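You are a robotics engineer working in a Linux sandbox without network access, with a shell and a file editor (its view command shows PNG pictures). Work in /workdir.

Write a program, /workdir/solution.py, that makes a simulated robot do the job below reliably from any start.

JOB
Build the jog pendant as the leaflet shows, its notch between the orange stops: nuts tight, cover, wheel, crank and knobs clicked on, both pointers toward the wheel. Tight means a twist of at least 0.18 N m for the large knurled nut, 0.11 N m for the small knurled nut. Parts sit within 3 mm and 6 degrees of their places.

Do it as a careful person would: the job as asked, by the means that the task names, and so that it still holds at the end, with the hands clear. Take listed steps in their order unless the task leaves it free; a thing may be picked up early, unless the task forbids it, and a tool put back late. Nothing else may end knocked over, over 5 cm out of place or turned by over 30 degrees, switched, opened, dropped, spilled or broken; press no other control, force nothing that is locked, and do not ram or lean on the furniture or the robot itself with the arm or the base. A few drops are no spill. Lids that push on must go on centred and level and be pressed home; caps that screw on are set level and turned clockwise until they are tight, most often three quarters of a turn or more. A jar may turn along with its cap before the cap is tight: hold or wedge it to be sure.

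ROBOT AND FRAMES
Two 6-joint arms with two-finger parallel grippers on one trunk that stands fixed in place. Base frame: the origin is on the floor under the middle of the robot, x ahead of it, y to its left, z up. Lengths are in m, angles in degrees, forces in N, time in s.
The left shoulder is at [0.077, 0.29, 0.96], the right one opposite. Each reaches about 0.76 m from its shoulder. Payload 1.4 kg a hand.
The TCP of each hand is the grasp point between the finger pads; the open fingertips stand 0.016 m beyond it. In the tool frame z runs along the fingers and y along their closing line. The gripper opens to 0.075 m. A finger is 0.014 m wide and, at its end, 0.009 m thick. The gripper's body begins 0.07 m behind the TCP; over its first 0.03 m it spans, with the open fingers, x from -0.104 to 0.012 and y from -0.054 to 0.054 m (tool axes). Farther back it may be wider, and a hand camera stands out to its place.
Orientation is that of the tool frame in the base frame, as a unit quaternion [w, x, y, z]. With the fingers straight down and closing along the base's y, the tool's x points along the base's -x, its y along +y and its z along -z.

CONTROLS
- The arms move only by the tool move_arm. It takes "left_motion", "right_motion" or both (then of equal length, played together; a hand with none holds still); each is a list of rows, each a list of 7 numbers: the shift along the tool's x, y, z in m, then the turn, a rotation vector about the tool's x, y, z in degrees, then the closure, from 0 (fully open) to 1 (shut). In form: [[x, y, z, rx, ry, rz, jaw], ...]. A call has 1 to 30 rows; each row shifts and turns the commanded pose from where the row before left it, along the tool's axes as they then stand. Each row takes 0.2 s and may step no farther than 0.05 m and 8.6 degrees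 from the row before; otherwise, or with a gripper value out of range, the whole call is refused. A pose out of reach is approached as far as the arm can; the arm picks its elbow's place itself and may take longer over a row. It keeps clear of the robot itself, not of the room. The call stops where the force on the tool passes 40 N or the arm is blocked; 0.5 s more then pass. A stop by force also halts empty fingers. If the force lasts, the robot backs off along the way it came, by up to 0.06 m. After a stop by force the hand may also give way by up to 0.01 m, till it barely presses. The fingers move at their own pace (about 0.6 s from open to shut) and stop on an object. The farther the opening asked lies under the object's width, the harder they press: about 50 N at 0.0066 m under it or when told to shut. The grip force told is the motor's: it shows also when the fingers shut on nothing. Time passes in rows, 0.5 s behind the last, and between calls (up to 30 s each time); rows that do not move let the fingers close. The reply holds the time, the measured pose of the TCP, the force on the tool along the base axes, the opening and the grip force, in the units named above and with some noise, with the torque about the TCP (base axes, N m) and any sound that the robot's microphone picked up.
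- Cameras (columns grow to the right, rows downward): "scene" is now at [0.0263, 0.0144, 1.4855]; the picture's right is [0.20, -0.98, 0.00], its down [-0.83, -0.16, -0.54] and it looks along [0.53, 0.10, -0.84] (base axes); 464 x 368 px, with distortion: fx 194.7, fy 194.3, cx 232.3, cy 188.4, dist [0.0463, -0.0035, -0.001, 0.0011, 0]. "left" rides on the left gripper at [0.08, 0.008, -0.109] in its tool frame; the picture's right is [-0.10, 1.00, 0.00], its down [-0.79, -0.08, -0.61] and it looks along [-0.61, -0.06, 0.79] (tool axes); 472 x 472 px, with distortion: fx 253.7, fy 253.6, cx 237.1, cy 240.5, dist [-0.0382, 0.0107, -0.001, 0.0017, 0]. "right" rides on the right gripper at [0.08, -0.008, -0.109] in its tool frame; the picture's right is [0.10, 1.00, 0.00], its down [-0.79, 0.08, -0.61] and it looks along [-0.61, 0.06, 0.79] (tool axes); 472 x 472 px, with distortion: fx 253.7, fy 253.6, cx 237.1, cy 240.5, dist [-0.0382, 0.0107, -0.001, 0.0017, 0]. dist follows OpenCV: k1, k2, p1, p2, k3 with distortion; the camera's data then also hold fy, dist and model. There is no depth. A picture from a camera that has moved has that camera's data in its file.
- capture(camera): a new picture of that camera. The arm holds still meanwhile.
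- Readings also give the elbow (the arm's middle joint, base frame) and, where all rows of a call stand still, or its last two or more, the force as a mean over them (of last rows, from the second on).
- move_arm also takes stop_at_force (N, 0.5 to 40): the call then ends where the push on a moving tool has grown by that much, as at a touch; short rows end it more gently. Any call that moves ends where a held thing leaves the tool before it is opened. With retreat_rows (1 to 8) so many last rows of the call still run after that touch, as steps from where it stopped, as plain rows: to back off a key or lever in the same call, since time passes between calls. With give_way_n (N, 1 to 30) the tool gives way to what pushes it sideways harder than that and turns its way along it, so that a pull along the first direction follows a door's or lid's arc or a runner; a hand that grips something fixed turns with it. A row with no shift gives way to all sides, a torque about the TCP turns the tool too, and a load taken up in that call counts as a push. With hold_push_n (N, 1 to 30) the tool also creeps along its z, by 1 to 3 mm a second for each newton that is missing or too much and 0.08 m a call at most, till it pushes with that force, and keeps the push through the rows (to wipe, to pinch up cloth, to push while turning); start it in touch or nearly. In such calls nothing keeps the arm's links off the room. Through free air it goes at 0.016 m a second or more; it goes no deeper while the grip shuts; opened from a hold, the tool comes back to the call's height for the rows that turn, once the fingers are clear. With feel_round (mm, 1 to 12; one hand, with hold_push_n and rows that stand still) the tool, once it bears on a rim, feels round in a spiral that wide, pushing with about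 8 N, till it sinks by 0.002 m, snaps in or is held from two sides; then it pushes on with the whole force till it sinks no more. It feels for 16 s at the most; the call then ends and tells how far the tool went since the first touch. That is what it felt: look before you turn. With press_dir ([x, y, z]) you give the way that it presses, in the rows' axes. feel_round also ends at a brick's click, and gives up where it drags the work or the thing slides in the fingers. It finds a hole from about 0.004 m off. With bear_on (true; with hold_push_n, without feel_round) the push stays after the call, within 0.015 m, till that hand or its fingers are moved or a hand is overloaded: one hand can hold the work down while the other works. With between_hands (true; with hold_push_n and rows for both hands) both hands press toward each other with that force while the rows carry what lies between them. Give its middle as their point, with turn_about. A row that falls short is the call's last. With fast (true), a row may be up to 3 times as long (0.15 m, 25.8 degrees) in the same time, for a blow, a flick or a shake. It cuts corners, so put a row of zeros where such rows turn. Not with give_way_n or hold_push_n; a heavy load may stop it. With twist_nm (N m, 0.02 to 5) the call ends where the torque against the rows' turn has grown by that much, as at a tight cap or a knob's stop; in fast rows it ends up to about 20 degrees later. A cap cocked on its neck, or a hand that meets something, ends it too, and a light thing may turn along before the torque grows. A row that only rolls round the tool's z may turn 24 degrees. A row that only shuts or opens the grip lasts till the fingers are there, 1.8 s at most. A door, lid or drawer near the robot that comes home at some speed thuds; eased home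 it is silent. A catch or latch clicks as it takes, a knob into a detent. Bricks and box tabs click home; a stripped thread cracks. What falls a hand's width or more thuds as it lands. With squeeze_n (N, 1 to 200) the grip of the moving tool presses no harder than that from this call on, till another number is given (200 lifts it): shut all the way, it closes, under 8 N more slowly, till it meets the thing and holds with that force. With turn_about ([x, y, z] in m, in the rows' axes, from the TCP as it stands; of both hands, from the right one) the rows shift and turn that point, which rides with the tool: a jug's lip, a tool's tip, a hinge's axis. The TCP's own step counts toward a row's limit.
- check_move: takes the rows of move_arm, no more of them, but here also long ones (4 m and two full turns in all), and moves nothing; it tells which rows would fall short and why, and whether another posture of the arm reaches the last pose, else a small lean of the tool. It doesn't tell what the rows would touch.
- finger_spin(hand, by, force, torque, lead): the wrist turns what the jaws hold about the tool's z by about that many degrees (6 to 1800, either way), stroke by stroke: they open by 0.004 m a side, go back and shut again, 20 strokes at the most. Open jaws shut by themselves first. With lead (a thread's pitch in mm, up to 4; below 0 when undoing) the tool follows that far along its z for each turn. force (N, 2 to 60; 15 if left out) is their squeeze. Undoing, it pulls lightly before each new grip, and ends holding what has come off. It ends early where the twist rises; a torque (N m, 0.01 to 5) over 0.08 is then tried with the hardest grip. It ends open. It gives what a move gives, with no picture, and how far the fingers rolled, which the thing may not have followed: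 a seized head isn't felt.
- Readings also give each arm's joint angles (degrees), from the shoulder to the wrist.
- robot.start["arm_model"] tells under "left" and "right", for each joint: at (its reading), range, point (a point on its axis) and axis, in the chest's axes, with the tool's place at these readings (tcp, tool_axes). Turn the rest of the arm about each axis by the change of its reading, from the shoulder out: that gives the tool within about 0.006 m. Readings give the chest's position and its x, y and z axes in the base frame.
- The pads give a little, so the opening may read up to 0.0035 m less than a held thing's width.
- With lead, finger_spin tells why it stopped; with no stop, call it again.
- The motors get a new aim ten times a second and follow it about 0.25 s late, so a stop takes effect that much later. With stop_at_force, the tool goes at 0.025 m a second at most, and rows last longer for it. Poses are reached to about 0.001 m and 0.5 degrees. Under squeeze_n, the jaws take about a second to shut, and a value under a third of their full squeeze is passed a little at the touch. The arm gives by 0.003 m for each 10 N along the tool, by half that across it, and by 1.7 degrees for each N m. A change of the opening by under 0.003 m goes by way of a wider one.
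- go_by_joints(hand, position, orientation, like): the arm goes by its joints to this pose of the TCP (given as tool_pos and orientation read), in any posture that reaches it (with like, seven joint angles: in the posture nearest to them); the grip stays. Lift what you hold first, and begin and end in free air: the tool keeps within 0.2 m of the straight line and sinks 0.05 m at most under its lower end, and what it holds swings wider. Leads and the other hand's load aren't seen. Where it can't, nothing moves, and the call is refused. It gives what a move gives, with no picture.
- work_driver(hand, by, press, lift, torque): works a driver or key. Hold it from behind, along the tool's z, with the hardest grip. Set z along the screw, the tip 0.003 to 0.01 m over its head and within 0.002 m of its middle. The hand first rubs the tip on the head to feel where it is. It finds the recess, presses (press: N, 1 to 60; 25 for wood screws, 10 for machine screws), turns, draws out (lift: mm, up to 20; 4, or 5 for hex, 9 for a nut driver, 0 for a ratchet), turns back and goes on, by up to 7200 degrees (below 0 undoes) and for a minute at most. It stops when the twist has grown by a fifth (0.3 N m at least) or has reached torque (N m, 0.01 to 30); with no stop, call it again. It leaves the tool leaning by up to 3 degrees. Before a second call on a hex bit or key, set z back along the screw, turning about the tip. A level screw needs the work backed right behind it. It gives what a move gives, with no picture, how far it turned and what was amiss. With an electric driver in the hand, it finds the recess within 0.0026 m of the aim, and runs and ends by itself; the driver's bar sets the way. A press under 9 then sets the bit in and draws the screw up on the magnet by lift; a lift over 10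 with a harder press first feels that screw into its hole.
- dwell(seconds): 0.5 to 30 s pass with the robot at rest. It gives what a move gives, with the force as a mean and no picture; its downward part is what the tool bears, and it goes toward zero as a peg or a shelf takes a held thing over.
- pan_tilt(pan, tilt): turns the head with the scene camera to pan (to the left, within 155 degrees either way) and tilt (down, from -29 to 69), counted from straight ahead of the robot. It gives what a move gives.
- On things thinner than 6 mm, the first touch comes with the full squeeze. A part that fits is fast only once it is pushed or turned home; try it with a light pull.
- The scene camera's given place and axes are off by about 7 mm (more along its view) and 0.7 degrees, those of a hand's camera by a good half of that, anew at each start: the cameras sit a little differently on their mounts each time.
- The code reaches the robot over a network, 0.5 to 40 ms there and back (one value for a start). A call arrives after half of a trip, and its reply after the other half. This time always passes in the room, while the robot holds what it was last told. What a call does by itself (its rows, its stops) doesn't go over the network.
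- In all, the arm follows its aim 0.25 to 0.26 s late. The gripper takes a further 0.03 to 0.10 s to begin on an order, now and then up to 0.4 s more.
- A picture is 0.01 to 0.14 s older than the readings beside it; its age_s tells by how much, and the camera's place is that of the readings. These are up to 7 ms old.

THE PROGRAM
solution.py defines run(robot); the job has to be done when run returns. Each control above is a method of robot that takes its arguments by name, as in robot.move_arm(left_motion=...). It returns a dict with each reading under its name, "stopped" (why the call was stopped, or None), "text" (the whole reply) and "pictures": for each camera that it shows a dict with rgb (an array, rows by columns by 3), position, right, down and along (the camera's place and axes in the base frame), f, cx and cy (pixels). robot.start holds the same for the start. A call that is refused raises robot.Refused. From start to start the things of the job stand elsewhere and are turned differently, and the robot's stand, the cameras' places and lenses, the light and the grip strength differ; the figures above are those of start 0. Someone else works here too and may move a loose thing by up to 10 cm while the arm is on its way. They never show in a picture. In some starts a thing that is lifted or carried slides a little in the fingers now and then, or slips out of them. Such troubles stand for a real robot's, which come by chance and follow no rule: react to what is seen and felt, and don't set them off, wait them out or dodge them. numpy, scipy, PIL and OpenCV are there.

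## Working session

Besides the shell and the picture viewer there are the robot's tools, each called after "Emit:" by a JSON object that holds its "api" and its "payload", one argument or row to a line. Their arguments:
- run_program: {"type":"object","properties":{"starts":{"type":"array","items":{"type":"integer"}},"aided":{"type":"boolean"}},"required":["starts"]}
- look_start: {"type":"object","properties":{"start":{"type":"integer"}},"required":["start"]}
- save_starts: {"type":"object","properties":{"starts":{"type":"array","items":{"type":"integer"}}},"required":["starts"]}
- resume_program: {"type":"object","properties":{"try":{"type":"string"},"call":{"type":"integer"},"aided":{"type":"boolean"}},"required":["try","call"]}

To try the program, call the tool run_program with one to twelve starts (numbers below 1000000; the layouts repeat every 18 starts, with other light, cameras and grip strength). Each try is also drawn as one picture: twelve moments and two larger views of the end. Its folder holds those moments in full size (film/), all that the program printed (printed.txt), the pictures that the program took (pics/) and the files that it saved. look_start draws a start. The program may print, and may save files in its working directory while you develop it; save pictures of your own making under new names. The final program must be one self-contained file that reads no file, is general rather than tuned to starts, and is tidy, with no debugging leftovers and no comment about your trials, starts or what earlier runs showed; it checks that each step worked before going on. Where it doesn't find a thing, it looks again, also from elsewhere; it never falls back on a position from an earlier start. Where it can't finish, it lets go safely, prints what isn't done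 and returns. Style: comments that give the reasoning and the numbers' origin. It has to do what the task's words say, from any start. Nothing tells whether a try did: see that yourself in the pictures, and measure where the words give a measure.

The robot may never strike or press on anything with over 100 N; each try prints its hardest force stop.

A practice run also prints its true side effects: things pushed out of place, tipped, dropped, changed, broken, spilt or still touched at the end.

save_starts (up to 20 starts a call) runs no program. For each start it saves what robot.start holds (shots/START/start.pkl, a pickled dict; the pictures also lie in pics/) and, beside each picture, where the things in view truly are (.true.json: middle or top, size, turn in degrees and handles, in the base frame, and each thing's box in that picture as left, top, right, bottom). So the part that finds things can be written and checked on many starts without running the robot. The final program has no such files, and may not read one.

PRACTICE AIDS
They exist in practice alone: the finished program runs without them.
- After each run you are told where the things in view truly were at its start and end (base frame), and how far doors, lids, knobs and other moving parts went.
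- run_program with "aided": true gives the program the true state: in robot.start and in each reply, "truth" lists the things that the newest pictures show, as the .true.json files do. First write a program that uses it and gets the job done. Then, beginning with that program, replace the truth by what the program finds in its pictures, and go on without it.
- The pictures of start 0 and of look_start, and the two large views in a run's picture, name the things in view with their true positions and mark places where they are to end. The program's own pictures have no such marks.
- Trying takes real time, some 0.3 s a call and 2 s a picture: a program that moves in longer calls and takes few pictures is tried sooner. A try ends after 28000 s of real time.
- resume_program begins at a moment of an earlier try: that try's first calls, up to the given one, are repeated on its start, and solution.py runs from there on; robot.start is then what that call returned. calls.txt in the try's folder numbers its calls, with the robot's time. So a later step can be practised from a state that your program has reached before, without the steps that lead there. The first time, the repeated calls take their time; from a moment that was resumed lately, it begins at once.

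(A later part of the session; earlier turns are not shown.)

```bash
cd /workdir; cat src/h_job.py
```

```text
# ---------------------------------------------------------------------------
# The job.
# ---------------------------------------------------------------------------

@dataclasses.dataclass
class Seat:
    """Where a part belongs: on which earlier part, at which place of that, and how it gets there.

    ledges: heights above the seat at which the part is caught if it is off by more than their play (in x, y).
    stiffness: the lean of the hand that counts as a slight drawback.
    clicks: whether it has to be pressed home.
    screws: whether it has to be turned tight.
    patience: the cost of going there directly above which the part is rather laid down on the way.
    """

    name: str
    kind: Kind
    parent: str
    at: tuple
    ledges: dict
    stiffness: float = 15
    clicks: bool = False
    screws: bool = False
    patience: float = 4

    @property
    def entry(self):
        return max(self.ledges)


# The ledges are the rims of the seats, the tops of the shafts and the shoulders of the bushings; their play is
# the clearance and what the chamfers add to it.
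SEATS = [
    Seat("shell", SHELL, "cradle", (0, 0, 14.3), {8.6: 2}),
    Seat("board", BOARD, "shell", (BOARD_X + 0.3, 0, 7.3), {10.2: (5, 1.8), 6.5: 1.5}),
    Seat("near switch", SWITCH, "board", (SWITCH_XS[0] - BOARD_X, 0, BOARD_TOP), {4.7: 1.5}),
    Seat("far switch", SWITCH, "board", (SWITCH_XS[1] - BOARD_X, 0, BOARD_TOP), {4.7: 1.5}),
    Seat("encoder", ENCODER, "board", (ENCODER_X - BOARD_X, 0, BOARD_TOP), {4.4: 2.2}),
    Seat("gland", GLAND, "shell", (-84.8, 0, 4.8), {13: (1, 9), 10.3: (9, 0.75)}, 40),
    Seat("cover", COVER, "shell", (0, 0, 18.1), {36: 3.5, 17: 1.5}, 8, clicks=True),
    Seat("ring", RING, "encoder", (0, 0, 22.1), {23: 5.5, 13.5: 1.8}),
    Seat("near nut", SMALL_NUT, "near switch", (0, 0, 25.3), {14.8: 3.3, 5.3: 1.3}, screws=True),
    Seat("far nut", SMALL_NUT, "far switch", (0, 0, 25.3), {14.8: 3.3, 5.3: 1.3}, screws=True),
    Seat("large nut", LARGE_NUT, "encoder", (0, 0, 31.1), {14.8: 5.3, 4.8: 1.4}, screws=True),
    Seat("wheel", WHEEL, "encoder", (0, 0, 37), {9: 1.5}, 10, clicks=True),
    Seat("near knob", KNOB, "near switch", (0, 0, 31.2), {8.8: 1.5}, 8, clicks=True),
    Seat("far knob", KNOB, "far switch", (0, 0, 31.2), {8.8: 1.5}, 8, clicks=True),
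    Seat("crank", CRANK, "wheel", (0, -15, 5.7), {8: 1.2}, 25, clicks=True, patience=12),
]
FLOORS = (0, 13, 24, 45)        # what a stray part may lie on: the mat, the cover or cradle, the board, the pendant


class Doubt:
    """How far a held part may be from where the pictures put it, as weights on a grid of errors.

    A picture tells the part's direction well and its distance badly. The height at which it comes to rest tells
    that, since it can only stand on the ledge to which its true offset leads.
    """

    def __init__(self, sight, along):
        side, across = unit(cross(sight, Z)), np.arange(-2.4, 2.5, 0.4)
        steps = grid(np.arange(-8, 8.1, 0.4), across, across)
        self.errors = steps @ np.array([sight, side, cross(sight, side)])
        self.prior = (1 + np.square(steps / (along, 0.55, 0.55)) / 4).prod(axis=1) ** -2.5      # with long tails
        self.prior /= self.prior.sum()
        self.weights = self.prior

    def aim(self):
        """The sideways offset, as pictured, at which the part is likeliest to go in."""
        level = self.errors * (1, 1, 0)
        best = level[self.weights.argmax()]
        for _ in range(8):      # a landing scatters by 0.6 mm, and the seats have a little more play than that
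            near = self.weights * np.exp(-0.5 * np.square((level - best) / 0.9).sum(axis=1))
            best = near @ level / near.sum()
        return -best

    def landed(self, offset, ledges):
        """Learn from the offset at which the part seems to stand; returns the chance that it is home, and its height."""
        true, passing, caught = offset + self.errors, 1.0, 0.0

        def stands_at(height):
            return np.exp(-0.5 * ((true[:, 2] - height) / 0.9) ** 2)

        for height, play in ledges.items():     # even within the play it may stick on a chamfer
            catching = 0.1 + 0.9 * ndtr(3 * (np.linalg.norm(true[:, :2] / play, axis=1) - 1))
            caught = caught + passing * catching * (0.03 + stands_at(height - 0.3))
            passing = passing * (1 - catching)
        home = (0.02 + passing) * stands_at(0.2) * self.weights
        weights = home + caught * self.weights
        chance, self.weights = home.sum() / weights.sum(), 0.97 * weights / weights.sum() + 0.03 * self.prior
        return chance, self.weights @ true[:, 2]


class Progress:
    """How far a nut has come, by what the wrist has felt."""

    # The stop on twist comes when the nut has about 0.03 N m less than is asked: a quarter over the small nut's
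    # 0.11 N m. The large nut is then pulled on by the wrist's reading, of which up to 0.12 N m is friction.
    SNUG, PULL = 0.17, 0.46

    def __init__(self):
        self.turned, self.stops, self.pulls = 0.0, 0, []

    def note(self, angle, stopped):
        self.turned += angle
        self.stops = self.stops + 1 if stopped and angle < 25 else int(stopped)

    @property
    def snug(self):
        """Whether a fresh grip has met the twist at once. Before the nut's three turns that is doubted longer."""
        return self.stops >= (2 if self.turned > 1050 else 4)

    @property
    def pulled(self):
        """Whether it has had the full pull, or three that were at least a quarter over the large nut's 0.18 N m."""
        return sum(3 * (most >= self.PULL) + (most > 0.345) for most in self.pulls) >= 3


def nut_grip(foot, middle, lean, yaw):
    """The grip on a nut that comes down on the point foot; the lower corner of the fingertips stays just above that.

    Leaning by 15 degrees puts the wrist over the nut, so that the arm's large joints hardly move in a stroke,
    and lifts the backs of the fingers over the neighbouring shaft. Leaning more makes the arm reach farther.
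    """
    return hand_pose(foot + Z * 5.5, middle + yaw, lean) @ pose(vec((15 - lean) / 7.5, 0, 3 - TIP))


class Job(Bench):
    def __init__(self, robot):
        super().__init__(robot)
        self.seated = {"cradle": self.cradle}
        self.nuts = {}          # the Progress of each nut
        self.tight = set()
        self.last_seen = {}     # for each kind, where one was lost sight of
        self.facing = Z         # which way the top of the part that was rolled last pointed
        self.mishaps = 0        # in the present step
        self.blind = 0          # pictures in a row that did not show the held part

    def place_of(self, seat):
        parent = self.seated[seat.parent]
        yaw = yaw_of(self.seated.get("shell", parent).T if parent.kind is not BOARD else parent.T)
        return pose(parent.T[:3, 3] + rot(Z * (yaw_of(parent.T) if parent.kind.turn == 360 else 0)) @ seat.at, yaw=yaw)

    # --- Finding a thing

    def refit(self, views, thing, prior, reach=3.0, mean=None, heights=(0,)):
        """Correct the thing's pose from the views, and return the fit."""
        starts = [shifted(thing.T, Z * height) for height in heights]
        fit = locate(views, thing.kind.shape, starts, prior, reach, self.bodies(thing), mean=mean)
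        dbg("refit", thing.kind.name, fit.support, fit.T[:3, 3], fit=fit, view=views[0], quiet=True)
        if fit.plausible:
            thing.T = fit.T
        return fit

    def nearer_arm(self, point):
        return min(self.arms, key=lambda arm: np.linalg.norm(point - arm.shoulder))

    def inspect(self, thing, arm):
        """Look at the thing closely from two sides; tells whether it is still there."""
        views = self.look_at(arm, thing.middle, 205 + thing.kind.radius / 2, (-35, 35))
        if thing.kind.may_lean and thing.kind.height < 9:       # from above, a slight lean of a flat thing hardly shows
            views = self.look_at(arm, thing.middle, 220, [0], slant=30) + views
        if views:
            seen = examine(views[::-1], thing.kind, thing.T, self.bodies(thing), 9, thorough=True)
            dbg("inspect", thing.kind.name, seen.quality, gap(seen.T, thing.T), "tilt", tilt_of(seen.T), seen.middle, view=views[-1])
            if seen.quality > 0.29:
                thing.T, thing.quality = trued(views, seen, self.bodies(thing)), seen.quality
                return True
        self.things.remove(thing)
        return False

    def search(self, kind, near):
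        """Look again for a thing: round where it last was, then over the whole mat from changing places."""
        if near is not None:
            views = []
            for dx, dy in ((0, 0), (70, 60), (70, -60), (-70, 60), (-70, -60)):
                target = near * (1, 1, 0) + (dx, dy, 0)
                views += self.look_at(self.nearer_arm(target), target, 250, [dy / 3])
                if len(views) in (1, 3, 5):
                    self.take_stock(views, near[:2] - 170, near[:2] + 170, (0,) if len(views) < 5 else FLOORS)
                    if kind not in self.missing():
                        return
        for shift, turn in (((0, 0), 25), ((40, 45), -25), ((-30, -40), 0)):
            if self.loose(kind):
                return
            self.survey(shift, turn, (0,) if turn > 0 else FLOORS)

    def fetch(self, kind):
        """A loose thing of the kind, freshly seen."""
        for _ in range(4):
            if not self.loose(kind) or kind in self.last_seen:
                self.search(kind, self.last_seen.pop(kind, None))
            if not self.loose(kind):
                break
            thing = min(self.loose(kind), key=lambda thing: np.linalg.norm(thing.middle))
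            if self.inspect(thing, self.nearer_arm(thing.middle + Y * -40)):
                return thing
            self.search(kind, thing.middle)
            for found in self.loose(kind):
                if np.linalg.norm(found.middle - thing.middle) < 8:
                    return found
        raise Trouble(f"the {kind.name} was not found")

    # --- Taking and leaving

    def descend(self, arm, measure, height, last, about=None):
        """Come down from a height over a goal to the last height, steering by pictures.

        measure() takes a picture and tells the nudge that leads to the goal. Friction leaves the arm a little off
        its command at each stop, so each picture is heeded less than the one before; and while the hand is
        not in line at the last height, it bobs, which frees the joints.
        """
        for k in range(9):
            miss = measure() + np.r_[Z * height, 0, 0, 0]
            aside, askew = np.linalg.norm(miss[:2]), np.linalg.norm(miss[3:])
            dbg("  descend", height, miss)
            if aside > 25 or askew > 25:
                raise Trouble("a part is not where it was thought to be")
            if height <= last and k > 0 and (aside < 0.7 + 0.12 * k and askew < 1 + 0.2 * k or k == 8):
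                return miss
            miss *= max(0.4, 1 / (1 + 0.7 * k))
            lower = max(last, height - 5) if height > last + 8 else last
            if height > last:
                arm.creep(miss + np.r_[Z * (lower - height), 0, 0, 0], about=about)
            else:
                arm.creep(miss + np.r_[Z * 5, 0, 0, 0], -Z * 5, about=about)
            height = lower

    def ease_off(self, arm):
        """Take the load off the hand, which would else spring when it lets go."""
        arm.creep(gap(shifted(arm.tool(), -Z * 2), arm.aimed()))

    def touch_down(self, arm):
        """Lower the hand till it no longer follows and bears down with more than the joints' friction accounts for."""
        for _ in range(6):
            before = arm.tool()[2, 3]
            arm.creep(-Z * 4)
            if before - arm.tool()[2, 3] < 1.6 and arm.push() > 3:
                return

    def pick(self, thing, errand):
        arm, kind = errand.arm, thing.kind

        def measure(touching=False):
            # A picture tells a thing's distance to only 2 mm; the height of the mat, where known, tells it better.
            view, flat = self.look(arm), lies_flat(kind, thing.T)
            floor, doubt = (lowest_tip(arm.tool()), 0.7) if touching else (0, 1.2 if view.anchored else 3)
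            mean = shifted(levelled(kind, thing.T), Z * floor) if flat else None
            prior = spread(4, 4, doubt, 0.6, 0.6, 4) if flat else spread(4, 4, 2, 2, 2, 3)
            if not self.refit([view], thing, prior, 6, mean).plausible and \
                    self.refit([view], thing, spread(8, 8, 8, 2, 2, 4), 16, heights=(-9, 0, 9)).quality < 0.3:
                raise Trouble(f"the {kind.name} is no longer where it was")
            return gap(thing.T @ errand.grasp, arm.tool())

        self.open_to(arm, errand.opening)
        tips = lowest_tip(thing.T @ errand.grasp, errand.opening)
        hover, clear = min(thing.corners[:, 2].max() - tips, 16) + 4, tips - thing.corners[:, 2].min()
        self.travel(arm, shifted(thing.T @ errand.grasp, Z * (hover + 8)))
        miss = self.descend(arm, measure, hover + 8, hover)
        thin = lies_flat(kind, thing.T) and (clear < 1 or kind.grips[0][0][2] < 1)
        if thin:
            arm.creep(-Z * (hover + 1 - miss[2]))
            self.touch_down(arm)
            miss = measure(True)
        else:
            # Friction holds the arm up to 5 mm behind its command, so the height is always come at from above.
            arm.creep(-Z * (hover - 3 - miss[2]))
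            for k in range(5):
                miss = measure()
                if -1.8 - 0.2 * k < miss[2] < 1.4 + 0.2 * k or k == 4:
                    break
                rise = 12 * (miss[2] > 0)
                arm.creep(miss * (0.4, 0.4, 0, 0, 0, 0) + np.r_[Z * rise, 0, 0, 0], Z * (miss[2] * (1.2 if rise else 0.8) - rise))
        dbg("down", miss, "tips", lowest_tip(arm.tool()), arm.push())
        if np.linalg.norm(miss[:2]) > 4.5 or abs(miss[2]) > (6 if thin else 4):
            raise Trouble(f"the fingers are not round the {kind.name}")

        before = arm.tool()
        arm.jaws(0)
        dbg("grip", arm.opening(), errand.width)
        # The pads give by up to 3.5 mm; a thing that is taken askew may turn till it lies flat against them.
        if not -max(4.5, errand.rough * errand.width / 2) < arm.opening() - errand.width < 1.4 + 4 * errand.rough:
            arm.jaws(errand.opening)
            raise Trouble(f"the fingers did not get the {kind.name} properly")
        hold = inv(arm.tool()) @ thing.T
        arm.held, arm.hold = thing, shifted(hold, -Y * apply(hold, apply(errand.grasp, Z * TIP))[1])
        arm.width = min(errand.width, arm.opening() + 3.5)
        # As the fingers shut, they may take the thing with them as the arm settles, or squeeze it out sideways.
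        self.check_hold(arm, self.look(arm), (gap(arm.tool(), before)[:3], 1.5 * cross(before[:3, 1], Z)), fresh=True)
        arm.creep(Z * (10 + 9 * thin))
< truncated lines 293-530 >
... None

    def mount(self, seat):
        """Fit one part. Where no grasp suits both ends of its way, it is first laid down somewhere handier."""
        for relays in range(6):
            thing = self.fetch(seat.kind)
            riders, beside = self.neighbours(thing)
            if self.clear_away(riders):
                continue
            if riders and self.mishaps < 3:     # in the end it is lifted all the same, and what lies on it slides off
                raise Trouble(f"the {riders[0].kind.name} lies on the {seat.kind.name}")
            if thing.kind.roll:
                if self.roll_over(thing) or self.clear_away(beside):
                    return
                break
            planner, place = Planner(self, thing), self.place_of(seat)
            task = [(0, place @ pose(yaw=yaw)) for yaw in range(0, 360, seat.kind.turn or 15)], seat.entry + 12, seat.stiffness
            errand = planner.best(*task)
            dbg("direct", errand and errand.cost)
            if errand is None or errand.cost > seat.patience + 6 * relays:
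                plan = planner.swivel if seat.kind is CRANK else planner.detour     # it can't be stood up on its thin pin
                detour = plan(self.nearer_arm(place[:3, 3]), *task)
                if detour and (errand is None or detour.cost + 2 < errand.cost):
                    self.shift(thing, detour)
                    continue
            if errand:
                dbg("errand", seat.name, errand.arm.side, errand.cost, "yaw", yaw_of(thing.T @ errand.grasp @ pose(yaw=180)), "lean", 180 - tilt_of(errand.grasp), "open", errand.opening)
                self.pick(thing, errand)
                self.confirm(seat, errand.arm, self.insert(seat, errand))
                return
            if not self.clear_away(beside):
                break
        raise Trouble(f"no arm can take the {seat.kind.name} to its place")

    # --- The nuts

    THREAD = 3.0        # a nut slides down to this far above its end, and the pitch is 1 mm
    STROKE = 40.0       # each way; farther round, a finger would meet the neighbouring nut
    LOOSE = 14.0        # the fingers open by this for the swing back, in which the hand strays by up to 5 mm

    def wrench(self, seat, foot):
        """The arm that best turns a nut there, and its grip for each yaw from the middle of its strokes."""
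        options, free = [], 32 if seat.kind is LARGE_NUT else 8       # the small nuts are each other's neighbours
        for arm, lean, middle in itertools.product(self.arms, (15, 22, 30), range(-free, free + 1, 8)):
            grip = functools.partial(nut_grip, foot, middle, lean)
            joints = [arm.solve(grip(self.STROKE * k / 2)) for k in range(-2, 3)]
            if all(q is not None for q in joints):
                cost = abs(middle) / free + (lean - 15) / 5 + max(0, 55 - min(q[2] for q in joints)) / 4
                options.append((cost + self.misgivings(arm, grip(self.STROKE)) / 2, arm, grip))
        if not options:
            raise Trouble("no arm can turn the nut")
        dbg("wrench", min(options, key=lambda option: option[0])[0], min(options, key=lambda option: option[0])[2].args)
        return min(options, key=lambda option: option[0])[1:]

    @contextlib.contextmanager
    def gripping(self, arm, nut, squeeze):
        """Hold the nut for a stroke. What the hand felt only counts if the nut was still in the fingers at its end."""
        width = 2 * nut.kind.radius
        arm.jaws(0, squeeze_n=squeeze)
        if abs(arm.opening() - width) > 3:
            raise Trouble(f"the fingers did not get the {nut.kind.name}")
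        yield
        if abs(arm.opening() - width) > 3:
            raise Trouble(f"the fingers have slipped off the {nut.kind.name}")
        arm.jaws(width + self.LOOSE, squeeze_n=200)

    def pull(self, arm, grip, yaw):
        """Pull the held nut on till the wrist reads more than PULL; returns the last yaw and the highest reading.

        That much twist would wrench the cover off, so the hand bears down with 10 N meanwhile. It stiffens
        by 0.06 N m a degree at the thread's end, hence the small steps.
        """
        most, pressed = 0.0, -Z * 20
        arm.follow([shifted(grip(yaw), pressed)], 2.5)
        while yaw > -25 and most < Progress.PULL and not self.sprung():
            step = 3 if arm.twist() < 0.25 else 2
            arm.trace([shifted(grip(yaw - step * share / 3), pressed) for share in (1, 2, 3)])
            yaw, most = yaw - step, max(most, arm.twist())
            dbg("  pull", yaw, arm.twist(), vec(*arm.read("contact_force")), arm.opening(), quiet=True)
        arm.follow([shifted(grip(yaw + 3), pressed), grip(yaw + 3)], 4)
        return yaw + 3, most

    def tighten(self, seat):
        """Run the nut down its thread by strokes of the wrist, and pull it tight."""
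        nut, foot = self.seated[seat.name], self.place_of(seat)[:3, 3] - Z * self.THREAD
        (arm, free_grip), yaw, trim = self.wrench(seat, foot), self.STROKE, np.zeros(3)
        progress = self.nuts.setdefault(seat.name, Progress())

        def grip(yaw):
            return shifted(free_grip(yaw), trim)

        def measure(rise=0.0):
            self.look(arm)
            return gap(shifted(free_grip(yaw), Z * rise), arm.tool())

        def line_up(start, within, rise=0.0):
            """Swing the open hand back to the start of a stroke, and centre it on the nut."""
            nonlocal yaw, trim
            if abs(yaw - start) > 1:
                arm.trace([grip(yaw + share * (start - yaw)) for share in (0.1, 0.3, 0.55, 0.78, 0.93, 1)], fast=True)
            yaw = start
            for _ in range(3):
                miss = measure(rise)[:3]
                dbg("  nut miss", miss, trim, arm.push())
                trim = np.clip(trim + 0.3 * miss, -4, 5)
                if np.linalg.norm(miss) < within:
                    break
                arm.follow([shifted(grip(yaw), share * miss) for share in (0.7, 0)], 2.5)

        self.open_to(arm, 2 * nut.kind.radius + self.LOOSE)
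        self.travel(arm, shifted(grip(yaw), Z * 25))
        self.descend(arm, measure, 25, 15)
        arm.creep(-Z * 15)
        for _ in range(32):
            nut.T = shifted(self.place_of(seat), -Z * min(self.THREAD, progress.turned / 400))
            if progress.snug and (seat.kind is SMALL_NUT or progress.pulled):
                break
            if progress.snug:
                line_up(25, 2.2, rise=1.5)      # high enough that the fingertips do not rub on the ring
                with self.gripping(arm, nut, 50):
                    yaw, most = self.pull(arm, grip, yaw)
                progress.pulls.append(most)
                dbg("pulled", yaw, most, tr(self, "nut"))
            else:
                # The last part is turned slowly, since the arm runs on for 0.3 s after a stop, and with a firmer
                # grip: the pads need 1 N of squeeze for each 0.011 N m, and some to spare.
                last = progress.turned > 1000 or progress.stops
                yaws = np.linspace(30, -30, 31) if last else np.linspace(self.STROKE, -self.STROKE, 11)
                line_up(yaws[0], 3 if last else 4.5)
                with self.gripping(arm, nut, 27 if last else 15):
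                    stopped = "torque" in str(arm.trace([grip(each) for each in yaws[1:]], twist_nm=Progress.SNUG))
                    angle = gap(grip(yaw), arm.aimed())[5]
                    dbg("stroke", angle, "twist", arm.twist(), vec(*arm.read("contact_force")), arm.opening(), stopped, tr(self, "nut"))
                progress.note(angle, stopped)
                yaw -= angle
            if self.sprung():
                raise Trouble("a part has sprung off")
        else:
            raise Trouble(f"the {seat.name} does not get tight")
        arm.creep(Z * 22)
        down = shifted(self.place_of(seat), -Z * self.THREAD)
        miss, quality = self.measure_seated(self.two_views(arm, foot), nut, down)
        nut.T = down
        if quality > 0.25 and miss[2] > 2:
            del self.nuts[seat.name]
            raise Trouble(f"the {seat.name} is not down")
        self.tight.add(seat.name)

    # --- Checking and mending

    def amiss(self, seats):
        """Look the pendant over from three sides; returns those of the seats whose parts do not show in their places."""
        views, faulty = self.look_at(self.nearer_arm(Z), Z * 50, 215, (-45, 0, 45)), []
        for seat in seats:
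            thing, place = self.seated[seat.name], shifted(self.place_of(seat), -Z * self.THREAD * (seat.name in self.tight))
            if seat.kind.turn < 360:
                place = pose(place[:3, 3], yaw=yaw_of(thing.T))
            miss, quality = self.measure_seated(views, thing, place)
            if quality < 0.36 or np.linalg.norm(miss[:2]) > 3 or abs(miss[2]) > 4 or abs(miss[5]) > 6:
                faulty.append(seat)
            else:
                thing.T = pose(place[:3, 3] + 0.7 * miss[:3] * (1, 1, 0), yaw=yaw_of(thing.T))
        return faulty

    def unseat(self, seats):
        for seat in seats:
            self.seated.pop(seat.name).fixed = False

    def visit(self, thing, grasps, width, opening):
        """Bring a hand to the easiest of these poses in the frame of a part of the pendant; returns the arm."""
        planner = Planner(self, thing)
        efforts = [(planner.effort(arm, thing.T @ grasp, width, (2,), 40), arm, thing.T @ grasp)
                   for grasp in grasps for arm in self.arms]
        efforts = [(effort[0], arm, tool) for effort, arm, tool in efforts if effort]
        if not efforts:
            raise Trouble(f"no arm can get at the {thing.kind.name}")
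        arm, tool = min(efforts, key=lambda effort: effort[0])[1:]
        self.open_to(arm, opening)
        self.travel(arm, shifted(tool, Z * 30))
        self.descend(arm, lambda: self.look(arm) and gap(tool, arm.tool()), 30, 22)
        arm.creep(-Z * 22)
        return arm

    def sprung(self):
        """Whether fewer parts are clicked on than have been."""
        return self.link.snaps - self.link.pops < sum(seat.clicks for seat in SEATS if seat.name in self.seated)

    def mend(self):
        """A part has sprung off. Fit it anew if it has left its place; else press all clicked parts on again."""
        tops = [seat for seat in SEATS if seat.clicks and seat.name in self.seated and seat.kind is not COVER]
        self.unseat(self.amiss(tops) if tops else [])
        cover = self.seated["cover"]
        targets = [(self.seated[seat.name], [0], [0]) for seat in tops if seat.name in self.seated]
        for thing, xs, ys in targets + [(cover, xs, (-22, 0, 22)) for xs in ((10, -27), (-27, -64))]:
            if self.sprung():
                arm = self.visit(thing, [hand_pose(spot, yaw, lean) @ pose(-Z * TIP) for lean in (0, 15)
                                         for spot in grid(xs, ys, [thing.kind.height + 1]) for yaw in range(-90, 91, 45)], 0, 0)
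                arm.creep(-Z * 25)
                arm.creep(Z * 35)
        if self.sprung():
            for x in (-30, 30) if not tops else ():      # gripping cover and shell at once squares them for the next try
                arm = self.visit(cover, [hand_pose((x, 0, -6), 0, lean) @ pose(-Z * TIP) for lean in (0, 15, 30)], 58, 70)
                arm.jaws(0, squeeze_n=20)
                arm.jaws(70, squeeze_n=200)
            raise Trouble("a part has sprung off and does not click on again")

    # --- The whole

    def let_go(self):
        """After a mishap: set down what a hand still holds, and note what it has lost."""
        for arm in self.arms:
            thing = arm.held
            if thing and arm.grips():
                with contextlib.suppress(Trouble):      # where it can't go straight up, it travels from where it is
                    self.ease_off(arm)
                    arm.creep(Z * 25)
                planner = Planner(self, thing)
                errand = planner.onward(arm, planner.free_places(self.arms[0])) or planner.onward(arm, planner.free_places(arm))
                if errand:
                    self.put_down(errand)
                    continue
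            if thing:
                thing.T, arm.held = arm.tool() @ arm.hold, None
                self.lose(thing)
            arm.jaws(max(arm.span, min(arm.opening() + 8, FULL_OPENING)), squeeze_n=200)

    def attempt(self, step, *arguments):
        """Do the step, starting it afresh after each mishap."""
        for self.mishaps in range(10):
            try:
                if self.mishaps:
                    self.let_go()
                return step(*arguments)
            except Trouble as trouble:
                dbg("TROUBLE", trouble)
                last_trouble = trouble
                if self.last_goal:
                    self.shunned.append((*self.last_goal, 8 if isinstance(trouble, Bump) else 2))
        raise last_trouble

    def undone(self):
        return [seat for seat in SEATS if seat.name not in (self.tight if seat.screws else self.seated)]

    def advance(self):
        """Do what is due next."""
        if self.sprung():
            return self.mend()
        if self.mishaps and [seat.kind for seat in self.undone()[:1]] == [COVER]:       # what is under it may be in its way
            self.unseat(self.amiss(SEATS[2:6]))
        for seat in self.undone()[:1]:
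            (self.tighten if seat.name in self.seated else self.mount)(seat)
            checkpoint(self, seat.name + (" tight" if seat.name in self.tight else " on"))
            dbg("DONE", seat.name, self.link.snaps, self.link.pops, tr(self, "nut", "cover", "knob", "wheel", "crank"))

    def build(self):
        """Go through the leaflet's steps; returns the seats whose parts look wrong in the end."""
        if self.room is None:
            self.attempt(self.find_cradle)
            self.attempt(self.survey)
        for _ in range(3 * len(SEATS)):
            if self.undone() or self.sprung():
                self.attempt(self.advance)
        return self.attempt(self.amiss, [seat for seat in SEATS if seat.name in self.seated and seat.clicks])

    def leave(self):
        """Set down what is held and take the hands away, as far as that can be done."""
        with contextlib.suppress(Trouble):
            self.attempt(self.let_go)
        for arm in self.arms:
            with contextlib.suppress(Trouble):
                self.attempt(self.park, arm)


def run(robot):
    job, faulty = Job(robot), []
    BENCH[:] = [job]  # dbg
    try:
        faulty = job.build()
    except Trouble as trouble:
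        print(f"Stopped, because {trouble}.")
    finally:
        job.leave()
    if job.undone():
        print("Not done: " + ", ".join(seat.name for seat in job.undone()) + ".")
    if faulty:
        print("Fitted, but not seen in the right place: " + ", ".join(seat.name for seat in faulty) + ".")
    if not job.undone() and not faulty:
        print("The pendant is built.")
```

```bash
cd /workdir; sed -n 290,535p src/h_job.py
```

```text
        # As the fingers shut, they may take the thing with them as the arm settles, or squeeze it out sideways.
        self.check_hold(arm, self.look(arm), (gap(arm.tool(), before)[:3], 1.5 * cross(before[:3, 1], Z)), fresh=True)
        arm.creep(Z * (10 + 9 * thin))
        if self.check_hold(arm, self.look(arm), (), fresh=True) < 0.28 and not errand.rough:
            raise Trouble(f"the {kind.name} does not sit in the fingers as it should")

    def check_hold(self, arm, view, slides=(4 * Z,), fresh=False):
        """See how the thing sits in the fingers now, and tell how well the picture shows it there.

        It can only move in the pads' plane, in which the camera lies too. A picture tells a move across its sight
        well and one along it badly, so the move is taken to lie along the slide that is likeliest.
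        """
        thing, tool = arm.held, view.cam @ inv(arm.mount)
        if not arm.grips():
            raise Trouble(f"the {thing.kind.name} has slipped out of the fingers")
        closing, large = tool[:3, 1], thing.kind.radius > 40
        across = unit(cross(closing, thing.middle - view.eye))
        way = unit(0.5 * across + sum((slide - closing * (slide @ closing)) * (slide @ across) for slide in slides))
        prior = spread(3, 0.35, 1.5 if large else 0.15, *((1.5, 2, 3) if fresh else (0.7, 4, 0.7)),
                       axes=np.column_stack([way, closing, cross(way, closing)]))
        bodies = self.bodies(thing)
        starts = [nudged(thing.T, np.r_[way * far, closing * tip])
                  for far in np.arange(-10.5, 11, 1.5) for tip in ((-6, -3, 0, 3, 6) if large else (0,))]
        fit = locate([view], thing.kind.shape, starts, prior, 0.8, bodies, mean=thing.T, search=3)
        # The first sights are against the plain mat. Later ones are against clutter, and must be clearly better.
        stay = fit_edges([view], [(thing.kind.shape, pose())], thing.T, 1e4 * prior, bodies, 3).support
        moved = np.linalg.norm(gap(fit.T, thing.T)[:3])
        dbg("hold", fit.support, stay, gap(inv(tool) @ fit.T, arm.hold), "open", arm.opening(), view=view)
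        if fit.support > max(0.36, stay + 0.01 * moved + (-0.02 if fresh or large else 0.05)):
            thing.T, stay = fit.T, fit.support
        thing.T = trued([view], thing, bodies)
        arm.hold = inv(tool) @ thing.T
        return stay

    def release(self, arm, gap=2.5):
        thing = arm.held
        self.ease_off(arm)
        thing.T = arm.tool() @ arm.hold
        arm.jaws(arm.opening() + 2 * gap + 2)
        arm.held = None
        return thing

    def put_down(self, errand):
        arm = errand.arm
        self.travel(arm, shifted(errand.goal, Z * 12) @ inv(arm.hold))
        self.check_hold(arm, self.look(arm))
        arm.creep(-Z * 14)
        self.touch_down(arm)
        thing = self.release(arm, 4)
        thing.T = levelled(thing.kind, thing.T)
        arm.creep(Z * 15)

    # --- Fitting

    def follow_assembly(self, view):
        """The parts have play in the cradle; see where they are now."""
        parts = [thing for thing in self.things if thing.fixed and thing is not self.cradle]
        if parts and view.anchored:
            fit = fit_edges([view], [thing.body for thing in parts], pose(), spread(0.2, 0.2, 0.01, 0.01, 0.01, 0.1),
                            self.bodies(*parts), 3)
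            for thing in parts:
                thing.T = fit.T @ thing.T

    def offset(self, arm, seat, turn):
        """Take a picture, and tell the nudge that would bring the held part to its seat."""
        view = self.look(arm)
        self.blind = self.blind + 1 if self.check_hold(arm, view) < 0.25 else 0
        if self.blind > 3:
            self.blind = 0
            raise Trouble(f"the {seat.name} no longer shows where the fingers held it")
        self.follow_assembly(view)
        dbg("offset", view.anchored, self.place_of(seat)[:3, 3], quiet=True)
        return gap(self.place_of(seat) @ pose(yaw=turn), arm.held.T)

    def press(self, arm, most, lean=(0, 0), done=lambda: False):
        """Bear down harder step by step, leaning sideways, till it is done or pushes with the most; then ease off."""
        step, count = np.r_[lean, -4], 0
        while count < most / 1.5 and arm.push() < most and not done():
            arm.creep(step * (count < 3, count < 3, 1))
            count += 1
        dbg("pressed", count, arm.push())
        arm.creep(-step * (min(count, 3), min(count, 3), count), pace=5)

    def insert(self, seat, errand):
        """Take the held part to its seat and put it in, lifting it and aiming anew as long as it is caught on a ledge.

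        The heights are those commanded. The arm is soft: it bears down with 0.5 N for each mm that it is held up.
        """
        arm, turn = errand.arm, yaw_of(inv(self.place_of(seat)) @ errand.goal)
        ledge, height, snaps, hops, presses, aim = seat.entry, seat.entry + 12, self.link.snaps, 0, 0, np.zeros(6)

        def measure():
            return self.offset(arm, seat, turn)

        def clicked():
            return self.link.snaps > snaps

        self.travel(arm, shifted(errand.goal, Z * height) @ inv(arm.hold))
        sight = arm.tool()[:3, :3] @ unit(apply(arm.hold, seat.kind.middle) - arm.mount[:3, 3])
        doubt = Doubt(sight, 0.6 if seat.kind.radius > 40 else 1.4)
        for _ in range(20):
            last_aim, aim = aim, np.r_[doubt.aim(), 0, 0, 0]
            if hops % 4 == 0:
                height = ledge + 3 - self.descend(arm, lambda: measure() + aim, height, ledge + 3, arm.hold)[2]
            else:       # half of where it has landed is chance
                mend = 0.5 * (miss + last_aim) + aim - last_aim
                arm.creep(mend * (1, 1, 0, 1, 1, 1) + (0, 0, 2, 0, 0, 0), -Z * 7, about=arm.hold)
                height = ledge + 3
            arm.creep(Z * (ledge - 4 - height), pace=1)
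            # It is lowered till it is held up; but over a ledge that is much lower, it is aimed anew first.
            height, floor = ledge - 4, max([-7] + [lower + 3 for lower in seat.ledges if lower < ledge - 15])
            while True:
                step = 8.5 if height - floor > 11.5 else height - floor
                arm.creep(-Z * step)
                height, miss = height - step, measure()
                held_up = -miss[2] > height + 6.5
                if held_up or height < floor + 0.1:
                    break
            if floor > 0 and not held_up:
                ledge, hops = floor - 3, 0
                continue
            hops += 1
            chance, stand = doubt.landed(-miss[:3], seat.ledges)
            dbg("landed", seat.name, hops, miss, arm.push(), "aim", aim[:2], "home", chance, "stand", stand)
            inside = stand < min(seat.ledges) - 2
            if seat.clicks and inside and not clicked():
                self.press(arm, 16, done=clicked)
                presses += 1
            elif not seat.clicks and seat.parent in ("cradle", "shell", "board") and \
                    (inside or hops % 3 == 0) and (chance < 0.9 or seat.entry < 6):
                # On a chamfer, a harder push that leans toward the seat slides it in. On a low rim, a part that is
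                # nearer to the camera than it seems looks as if it were home, so the push leans that way as well.
                # The loose switches and encoder would tip under such a push on what goes over them.
                self.press(arm, 10, 2 * unit(miss[:2] + doubt.aim()[:2] + 0.6 * unit(sight[:2])))
                before, miss = miss, measure()
                if miss[2] > before[2] + 1.2:
                    chance, stand = doubt.landed(-miss[:3], seat.ledges)
                dbg("shoved", seat.name, miss, arm.push(), "home", chance)
            if clicked() if seat.clicks else chance > 0.75:
                return turn
            if presses > 3:
                break
            ledge = min([top for top in seat.ledges if top > stand - 2.5], default=seat.entry)
            ledge = max(top for top in seat.ledges if top < ledge + 5)
            pops = self.link.pops
            arm.creep(Z * (ledge + 8 - height))
            if self.link.pops > pops:       # it was fast after all, and has taken another part up with it
                arm.creep(-Z * (ledge + 8 - height))
                return turn
            height = ledge + 8
        raise Trouble(f"the {seat.name} does not go into its place")

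    def two_views(self, arm, target):
        """A picture from where the hand is, and one from well round to the side."""
        first = self.look(arm)
        turn = wrap(yaw_of(arm.tool() @ pose(yaw=180)) - arm.bearing(target))
        return [first] + self.look_at(arm, target, 185, [turn - 70 if turn > 0 else turn + 70], above=12)

    def measure_seated(self, views, thing, place):
        """The thing's pose as the views show it near its place, as a miss, and how well they show it."""
        if not views:
            raise Trouble(f"the {thing.kind.name} cannot be looked at")
        self.follow_assembly(views[-1])
        thing.T = place
        quality = self.refit(views[::-1], thing, spread(2, 2, 3, 4, 4, 4), 4).quality
        thing.T = trued(views, thing, self.bodies(thing))
        dbg("seated", thing.kind.name, quality, gap(thing.T, place), thing.T[:3, 3], [v.anchored for v in views], view=views[-1])
        return gap(thing.T, place), quality

    def confirm(self, seat, arm, turn):
        """Let go, and see from two sides whether the part sits in its place; in doubt, from two more."""
        thing = self.release(arm)
        arm.creep(Z * 15)
        place = self.place_of(seat) @ pose(yaw=turn)
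        for least in (0.44, 0.38):      # a part that is seated scores 0.48 or more, one that is tipped about 0.3
            views = self.two_views(arm, place[:3, 3] + thing.kind.middle) if least > 0.4 else \
                self.look_at(arm, thing.middle, 200, (-20, 25))
            miss, quality = self.measure_seated(views, thing, self.place_of(seat) @ pose(yaw=turn))
            if seat.screws and quality > least and miss[2] < -1.8:      # its thread only takes from one side
                thing.kind = UPSIDE_DOWN[seat.kind]
                raise Trouble(f"the {seat.name} is upside down")
            level = np.linalg.norm(miss[3:5]) < (12 if seat.screws else 7) and abs(miss[5]) < 5
            if seat.clicks or quality > least and level and np.linalg.norm(miss[:2]) < 2 and miss[2] < 2.8:
                thing.T = pose(self.place_of(seat)[:3, 3] + 0.7 * miss[:3] * (1, 1, 0), yaw=yaw_of(thing.T))
                thing.fixed, self.seated[seat.name] = True, thing
                return
        raise Trouble(f"the {seat.name} does not sit in its place")

    def neighbours(self, thing):
        """The loose parts that lie on the thing, and those that lie within a finger's room of it."""
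        riders, beside = [], []
        for other in self.things:
            if other is not thing and other.kind.grips and not other.fixed:
                skin = apply(other.T, other.kind.skin)
                gaps = [thing.kind.shape.distance(apply(inv(thing.T), skin - Z * drop)).min() for drop in (0, 3, 6, 10)]
                if min(gaps) < 0 and other.middle[2] > max(thing.middle[2], other.kind.middle[2]) + 1.5:
                    riders.append(other)
                elif gaps[0] < 25:
                    beside.append(other)
        return riders, beside

    def shift(self, thing, errand):
        dbg("relay", thing.kind.name, errand.arm.side, errand.cost, errand.goal[:3, 3], yaw_of(errand.goal), "lean", 180 - tilt_of(errand.grasp), "tilt", tilt_of(errand.goal))
        self.pick(thing, errand)
        self.put_down(errand)

    def clear_away(self, things):
        """Take one of the things to a free place; tells whether that changed anything."""
        for thing in things:
            if not self.inspect(thing, self.nearer_arm(thing.middle)):
                return True
            planner = Planner(self, thing)
            errand = planner.aside(self.arms[0]) or planner.aside(self.arms[1])
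            if errand:
                self.shift(thing, errand)
                return True
        return False

    def lose(self, thing):
        self.things.remove(thing)
        self.last_seen[thing.kind.part] = thing.middle

    def roll_over(self, thing):
        """Roll a toppled part toward upright, or else lay it where that can be done; tells whether either could be."""
        kind, planner = thing.kind, Planner(self, thing)
        if kind.turn == 180 and thing.T[:3, 0] @ self.facing < 0:       # a nut's two faces look alike
            thing.T = thing.T @ pose(yaw=180)
        task = planner.free_places(self.arms[0]), 30, 60, True, kind.roll
        errand = planner.best(*task)
        dbg("roll", kind.name, errand and errand.cost)
        if errand is None or errand.cost > 16:
            detour = planner.swivel(self.arms[0], *task)
            errand = detour if detour and (errand is None or detour.cost + 2 < errand.cost) else errand
        if errand:
            self.shift(thing, errand)
            self.facing = (errand.goal @ kind.stance)[:3, 2]
            # The hand keeps clear of it as if it stood; how it has really come to rest is left to the pictures.
            thing.kind, thing.T = kind.part, pose(errand.goal[:3, 3] * (1, 1, 0))
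            self.park(errand.arm)
            self.lose(thing)
        return errand is not None

    def mount(self, seat):
        """Fit one part. Where no grasp suits both ends of its way, it is first laid down somewhere handier."""
        for relays in range(6):
            thing = self.fetch(seat.kind)
```

```bash
cd /workdir; cat src/c_parts.py
```

```text
# ---------------------------------------------------------------------------
# The things on the bench. Each has its origin under its middle and x toward the pendant's wheel end.
# The sizes were measured from close-up pictures, to about 0.2 mm; edges are drawn where their bevels
# make them appear.
# ---------------------------------------------------------------------------

SWITCH_XS, ENCODER_X = (-44.0, -10.0), 46.0     # the three axes, from the shell's middle
BOARD_X, BOARD_TOP = 6.1, 1.6
POINTER = np.array([(-1.3, 2.25, 15.8), (8.2, 0, 15.8), (-1.3, -2.25, 15.8)])      # on top of a knob


def cradle_shape():
    def section(inner):
        return [(inner, 13.8), (inner + 7.85, 13.8), (inner + 7.85, 23), (inner + 1.7, 23), (inner, 19.8)]
    s = Shape()
    s.box(-94.8, 94.8, -49.95, 49.95, 3, 13.8)
    for sx, sy in itertools.product((-1, 1), repeat=2):
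        s.prism(*[[(sx * x, sy * y, z) for x, z in section(78.7)] for y in (14.1, 28)])
        s.prism(*[[(sx * x, sy * y, z) for y, z in section(29.65)] for x in (50, 74)])
    s.paint("orange", (-69, -62, -55), (-34, 34), [22])
    s.paint("orange", [-83], (-23, -19, 19, 23), [22])
    s.paint("metal", range(-88, 89, 22), (-44, -10, 10, 44), [14])
    return s


def shell_shape():
    s = Shape()
    s.box(-78, 78, -29.05, 29.05, 0.45, 3, edges=False)
    s.rect(-78, 78, -29.05, 29.05, 0.45)
    s.box(75.4, 78, -29.05, 29.05, 0.45, 17.55, edges=False)
    s.box(-78, -75.4, -29.05, 29.05, 0.45, 7.55, edges=False)
    for side in (-1, 1):
        s.box(-78, 78, side * 26.35, side * 29.05, 0.45, 17.55, edges=False)
        s.box(-78, -75.4, side * 6.6, side * 29.05, 0.45, 17.55, edges=False)
        for x in (-78, 78):
            s.line((x, side * 29.05, 0.45), (x, side * 29.05, 17.55))
    for x, y in ((78, 29.05), (75.4, 26.35)):
        half = [(x, y, 17.55), (-x, y, 17.55), (-x, 6.6, 17.55), (-x, 6.6, 7.55)]
        s.loop(half + [(a, -b, c) for a, b, c in half[::-1]])
    for x in (-54, -30, 3, 66):
        for edge in (x - 2.75, x + 2.75):
            s.line((edge, -26.35, 7), (edge, 26.35, 7))
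    for x, y in ((3, 19), (-30, -19)):
        s.cone((x, y, 7), 4.4, 2.17, rims=(True, False))
        s.cone((x, y, 11.4), 3, 2.17, 1, rims=(False, True))
    s.paint("black", range(-66, 67, 22), (-12, 0, 12), [7])
    s.paint("black", range(-75, 76, 15), (-26, 26), [15])
    return s


def board_shape():
    s, top = Shape(), BOARD_TOP
    rim, wall = top + 4.7, top + 3.3        # the seats' rims slope inward
    s.box(-66.25, 66.25, -24.7, 24.7, 0, top, edges=False)
    s.rect(-66.25, 66.25, -24.7, 24.7, top - 0.2)
    s.box(2.45, 13.35, -12.1, 12.1, top, 16.9)
    for x in vec(*SWITCH_XS) - BOARD_X:
        for half, z in ((12.8, rim), (12.8, top), (10.4, wall), (10.4, top)):
            s.rect(x - half, x + half, -half, half, z)
        for side in (-1, 1):
            s.box(x - 12.7, x + 12.7, side * 10.55, side * 12.7, top, wall, edges=False)
            s.box(x + side * 10.55, x + side * 12.7, -12.7, 12.7, top, wall, edges=False)
    x = ENCODER_X - BOARD_X
    for radius, z in ((21.3, rim), (21.3, top), (18.7, wall), (18.7, top)):
        s.circle(vec(x, 0, z), radius)
    for angle in range(0, 360, 45):
        s.solid([rot(Z * a) @ (r, 0, z) + x * X
                 for a in (angle, angle + 45) for r in (20.2, 21.7) for z in (top, wall)])
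    for x, y in itertools.product(-59.3 + 7.52 * vec(0, 1, 2, 5, 6), (-18.6, 18.6)):      # solder pads
        s.rect(x - 1, x + 1, y - 2.2, y + 2.2, top + 0.2)
    s.paint("green", (-62, -41, -28, -8, 8, 18, 61), (-21.5, 21.5), [top])
    s.paint("green", (32, 40, 48), (-8, 8), [top])
    s.paint("pale", (5.5, 10.5), (-8, 0, 8), [17])
    return s


def add_spindle(s, bottom, radius, shoulder):
    """A threaded bushing with a chamfered shoulder, and the 6 mm shaft that stands 10 mm out of it."""
    s.cone((0, 0, bottom), shoulder - 1.5 - bottom, radius, rims=(True, False))
    s.cone((0, 0, shoulder - 1.5), 1.5, radius, radius - 0.9, rims=(False, True))
    s.cone((0, 0, shoulder), 9.3, 3, rims=(False, False))
    s.cone((0, 0, shoulder + 9.3), 0.8, 3, 1.7, rims=(False, True))


def switch_shape():
    s = Shape()
    s.box(-9.8, 9.8, -9.8, 9.8, 0.4, 17.6)
    add_spindle(s, 17.6, 4.9, 29.7)
    s.paint("navy", (-7.5, 7.5), (-7.5, 7.5), [17.6])
    s.paint_round("navy", (9.8, 5), (9.8, 12), count=4)
    return s


def encoder_shape():
    s = Shape()
    s.cone((0, 0, 0.6), 17.2, 17.8)
    add_spindle(s, 17.8, 7, 36.1)
    s.paint_round("mirror", (11, 17.8), (15, 17.8))
    return s


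def gland_shape():
    s = Shape()
    s.box(-5.9, 5.9, -9.4, 9.4, 0.3, 12.8)
    s.box(5.9, 10.5, -5.8, 5.8, 2, 11.9)
    s.box(10.5, 13.7, -9.4, 9.4, 0.3, 12.3)
    s.cone((-5.9, 0, 6.6), 16.2, 5.7, 4.15, axis=-X)
    s.paint("slate", (-3.5, 3.5, 11.5), (-6.5, 0, 6.5), [12.8])
    s.paint("slate", (-10, -14, -18), [0], [11.8])
    return s


def cover_shape():
    s = Shape()
    s.box(-78, 78, -29.05, 29.05, 0.3, 12.7)
    for x, radius in zip((*SWITCH_XS, ENCODER_X), (5.3, 5.3, 7.3)):
        s.circle(vec(x, 0, 12.7), radius)
    s.paint("black", (-72, -58, -27, 8, 26, 58, 72), (-23, -10, 10, 23), [12.7])
    return s


def washer_shape(radius, hole, bottom, height, colour):
    s = Shape()
    s.tube((0, 0, bottom), height - bottom, hole, radius)
    s.paint_round(colour, *[(hole + share * (radius - hole), height) for share in (0.35, 0.65)])
    return s


def wheel_shape():
    s = Shape()
    s.cone((0, 0, 0.3), 11.55, 22.95, rims=(True, False))
    s.cone((0, 0, 11.85), 1.85, 22.95, 21.65)
    for radius in (4.8, 2.6):
        s.circle(vec(0, -15, 13.7), radius)
    s.paint("black", (-16, -9, 9, 16), (-8, 0, 8), [13.7])
    s.paint_round("brass", (3.7, 13.7), centre=(0, -15), count=8)
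    return s


def knob_body():
    s = Shape()
    s.cone((0, 0, 0.2), 14.1, 9.65)
    s.cone((0, 0, 14.3), 1.5, 9.65, 8.05, rims=(False, True))
    s.circle(vec(0, 0, 0.2), 3.1)
    return s


def knob_shape():
    s = knob_body()
    for _ in range(3):      # drawn thrice: it alone tells where the knob points
        s.loop(POINTER)
    s.paint("blue", (-3.5, 0, 3.5), (-5.5, 5.5), [15.8])
    s.paint("blue", [-5.5], (-2, 2), [15.8])
    s.paint("pale", (-0.5, 1, 2.5), [0], [15.8])
    return s


def crank_shape():
    s = Shape()
    s.cone((0, 0, 0), 7.4, 2.2, rims=(False, False))
    s.cone((0, 0, 7.4), 17.1, 5.3, 6, rims=(True, False))
    s.cone((0, 0, 24.5), 1.8, 6, 4.2)
    s.paint_round("red", (5.5, 12), (5.9, 20), (2.5, 26.9), count=8)
    return s


def rest_shape():
    s = Shape()
    s.box(-60, 60, -33, 33, 0, 3)
    for x in (-47.7, 47.7):
        s.box(x - 3.8, x + 3.8, -33, 33, 3, 15.6)
    s.paint("grey", range(-30, 31, 15), (-27, -9, 9, 27), [3])
    s.paint("grey", (-47.7, 47.7), (-27, -9, 9, 27), [15.6])
    return s


def peg_shape():
    s = Shape()
    for bottom, top, radius in ((0, 3.5, 20), (3.5, 11.5, 12.8), (11.5, 16.3, 6.25)):
        s.cone((0, 0, bottom), top - bottom, radius)
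    s.paint_round("grey", (17, 3.5), (10, 11.5), (3, 16.3), count=8)
    return s


def block_shape():
    s = Shape()
    s.box(-19.9, 19.9, -19.9, 19.9, 0.3, 13.8)
    s.circle(vec(0, 0, 13.8), 3)
    s.paint("grey", (-16, -6, 6, 16), (-16, -6, 6, 16), [13.8])
    return s


class Kind:
    """A kind of thing.

    turn: the smallest turn about z after which it looks the same (0 if round).
    grips: each the place of the fingertips, the width between them, the yaws of the tool that suit, and a cost.
    """

    def __init__(self, name, shape, turn, grips=(), count=1):
        self.name, self.shape, self.turn, self.grips, self.count = name, shape, turn, grips, count
        shape.round = turn == 0
        shape.corners[shape.corners[:, 2] < 1.2, 2] = 0     # below the bevels
        self.height = shape.corners[:, 2].max()
        self.radius = np.linalg.norm(shape.corners[:, :2], axis=1).max()
        self.middle = Z * self.height / 2
        self.envelope = ConvexHull(shape.corners).equations
        self.skin = np.vstack([shape.points[::2], shape.corners[ConvexHull(shape.corners).vertices]])
        self.stances, self.may_lean = [pose()], False
        self.part, self.falls = self, []    # what it is when it stands upright, and what it may be after a fall
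        self.roll, self.slack = 0, 2 * self.radius      # see Toppled


class Toppled(Kind):
    """A part that has fallen over by tilt toward x, as a kind of its own that stands on the origin.

    centre: the height on the part's axis that comes to lie over the origin.
    slack: by how much a roll back toward upright may fall short, so that the part surely goes the rest by itself.
    paints: in the part's own frame. The first is on what is now its top.
    """

    def __init__(self, part, tilt, centre, slack, turn, grips, *paints, body=None):
        shape, self.stance = copy.copy(body or part.shape), pose(R=rot(Y * tilt)) @ pose(-Z * centre)
        self.stance[2, 3] -= apply(self.stance, np.vstack(shape.hulls))[:, 2].min()
        shape.paints = [(colour, grid(*spots)) for colour, *spots in paints]
        super().__init__(f"{part.name} tipped by {tilt} degrees", shape.moved(self.stance), turn, grips)
        self.part, self.roll, self.slack = part, 90 if tilt == 180 else tilt, slack


ACROSS, ALONG, ALL_ROUND = (0, 180), (90, 270), range(0, 360, 15)
ROUGH = 6       # the cost of a grip that only serves to get a thing out of a corner
LENGTHWISE = [(0, 0), (-22, 0.5), (22, 0.5), (-45, ROUGH), (45, ROUGH), (-62, ROUGH + 2), (62, ROUGH + 2)]


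def rim_grips(width):
    """A thin round thing is best taken with the fingertips at its very bottom."""
    return [((0, 0, 0.3), width, ALL_ROUND, 0), ((0, 0, 2), width, ALL_ROUND, 3)]


CRADLE = Kind("cradle", cradle_shape(), 360)
SHELL = Kind("back shell", shell_shape(), 360,
             [((x, 0, 5), 57.7, ACROSS, cost) for x, cost in LENGTHWISE]
             + [((20, y, 8.5), 2.7, ACROSS, ROUGH) for y in (-27.7, 27.7)])    # by one wall
BOARD = Kind("circuit board", board_shape(), 360, [((7.9, 0, 6), 23.8, ACROSS, 0), ((7.9, 0, 9), 10.8, ALONG, 0.5)])
SWITCH = Kind("rotary switch", switch_shape(), 90,
              [((0, 0, 8), 19.8, ACROSS + ALONG, 0), ((0, 0, 20), 9.8, ALL_ROUND, ROUGH)], count=2)
ENCODER = Kind("encoder", encoder_shape(), 0, [((0, 0, 10.5), 35, ALL_ROUND, 0)])
GLAND = Kind("cable gland", gland_shape(), 360,
             [((-2, 0, 6), 18.8, ACROSS, 0), ((-4.2, 0, 1.5), 35.8, ALONG, ROUGH),
              ((-2, 0, 5), 33, (25, 40, 140, 155, 205, 220, 320, 335), ROUGH + 2)])     # askew, by its corners
COVER = Kind("front cover", cover_shape(), 360, [((x, 0, 2), 57.8, ACROSS, cost) for x, cost in LENGTHWISE])
RING = Kind("scale ring", washer_shape(26.95, 7.9, 1.1, 5, "metal"), 0, rim_grips(54.8))
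SMALL_NUT = Kind("small nut", washer_shape(11.2, 5.55, 0.2, 7.65, "metal"), 0, rim_grips(22.3), count=2)
LARGE_NUT = Kind("large nut", washer_shape(12.9, 7.35, 0.9, 7.8, "brass"), 0, rim_grips(25.1))
WHEEL = Kind("hand wheel", wheel_shape(), 360, rim_grips(45.6))
KNOB = Kind("knob", knob_shape(), 360, [((0, 0, 3), 19.8, ALL_ROUND, 0)], count=2)
CRANK = Kind("crank", crank_shape(), 0, [((0, 0, 13), 12, ALL_ROUND, 0)])
REST = Kind("board rest", rest_shape(), 180)
PEG = Kind("ring peg", peg_shape(), 0)
BLOCK = Kind("crank block", block_shape(), 90)
LOOSE_KINDS = [SHELL, BOARD, SWITCH, ENCODER, GLAND, COVER, RING, SMALL_NUT, LARGE_NUT, WHEEL, KNOB, CRANK,
               REST, PEG, BLOCK]
BOARD.may_lean = RING.may_lean = LARGE_NUT.may_lean = True
BOARD.stances.append(pose(Z * 12))
RING.stances.append(pose(Z * 12))
CRANK.stances.append(pose((-13, 0, 4.8), rot(Y * 86.5)))

# The slacks are about half of the angle from which the part still falls back on its foot.
SWITCH.falls = [Toppled(SWITCH, 90, 10, 22, 360, [((0, 0, 3), 19.8, ACROSS, 0), ((13, 0, 4), 9.8, ACROSS, ROUGH)],
                        ("navy", [-9.8], (-6, 0, 6), (3, 9, 15)))]
ENCODER.falls = [Toppled(ENCODER, tilt, 10, 42, 360, [((0, 0, 10), 35, ACROSS, 0), ((15, 0, 3), 14, ACROSS, ROUGH)],
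                         ("mirror", [-17.8], (-8, 0, 8), (3, 9, 15)), ("mirror", [-7], [0], (24, 28, 32)))
                 for tilt in (90, 118)]     # on its side, and on its rim and the tip of its shaft
KNOB_ENDS = ("metal", (-6, 6), (-4, 0, 4), [0.2]), ("blue", (-5.5, 5.5), (-3, 0, 3), [15.8])
KNOB.falls = [Toppled(KNOB, 90, 8, 25, 360, [((0, 0, 2.5), 19.8, ACROSS, 0), ((0, 0, 3), 15.8, ALONG, ROUGH)],
                      ("metal", [-9.65], (-4, 0, 4), (2, 7, 12)), *KNOB_ENDS, body=knob_body()),
              Toppled(KNOB, 180, 8, 25, 0, [((0, 0, 3), 19.8, ALL_ROUND, 0)], *KNOB_ENDS, body=knob_body())]
UPSIDE_DOWN = {}    # a nut looks the same either way up, so this is only found out on its thread
for nut in (SMALL_NUT, LARGE_NUT):
    (metal, _), across = nut.shape.paints[0], nut.grips[0][1]
    nut.falls = [Toppled(nut, 90, 4, 45, 180, [((0, 0, 4), across, ACROSS, 0), ((0, 0, 10), 7.5, ALONG, ROUGH)],
                         (metal, [-nut.radius], (-5, 0, 5), (2.5, 5.5)))]
    UPSIDE_DOWN[nut] = Toppled(nut, 180, 4, 15, 0, nut.grips[:1], (metal, (-7, 7), (-7, 7), [0.2]))
```

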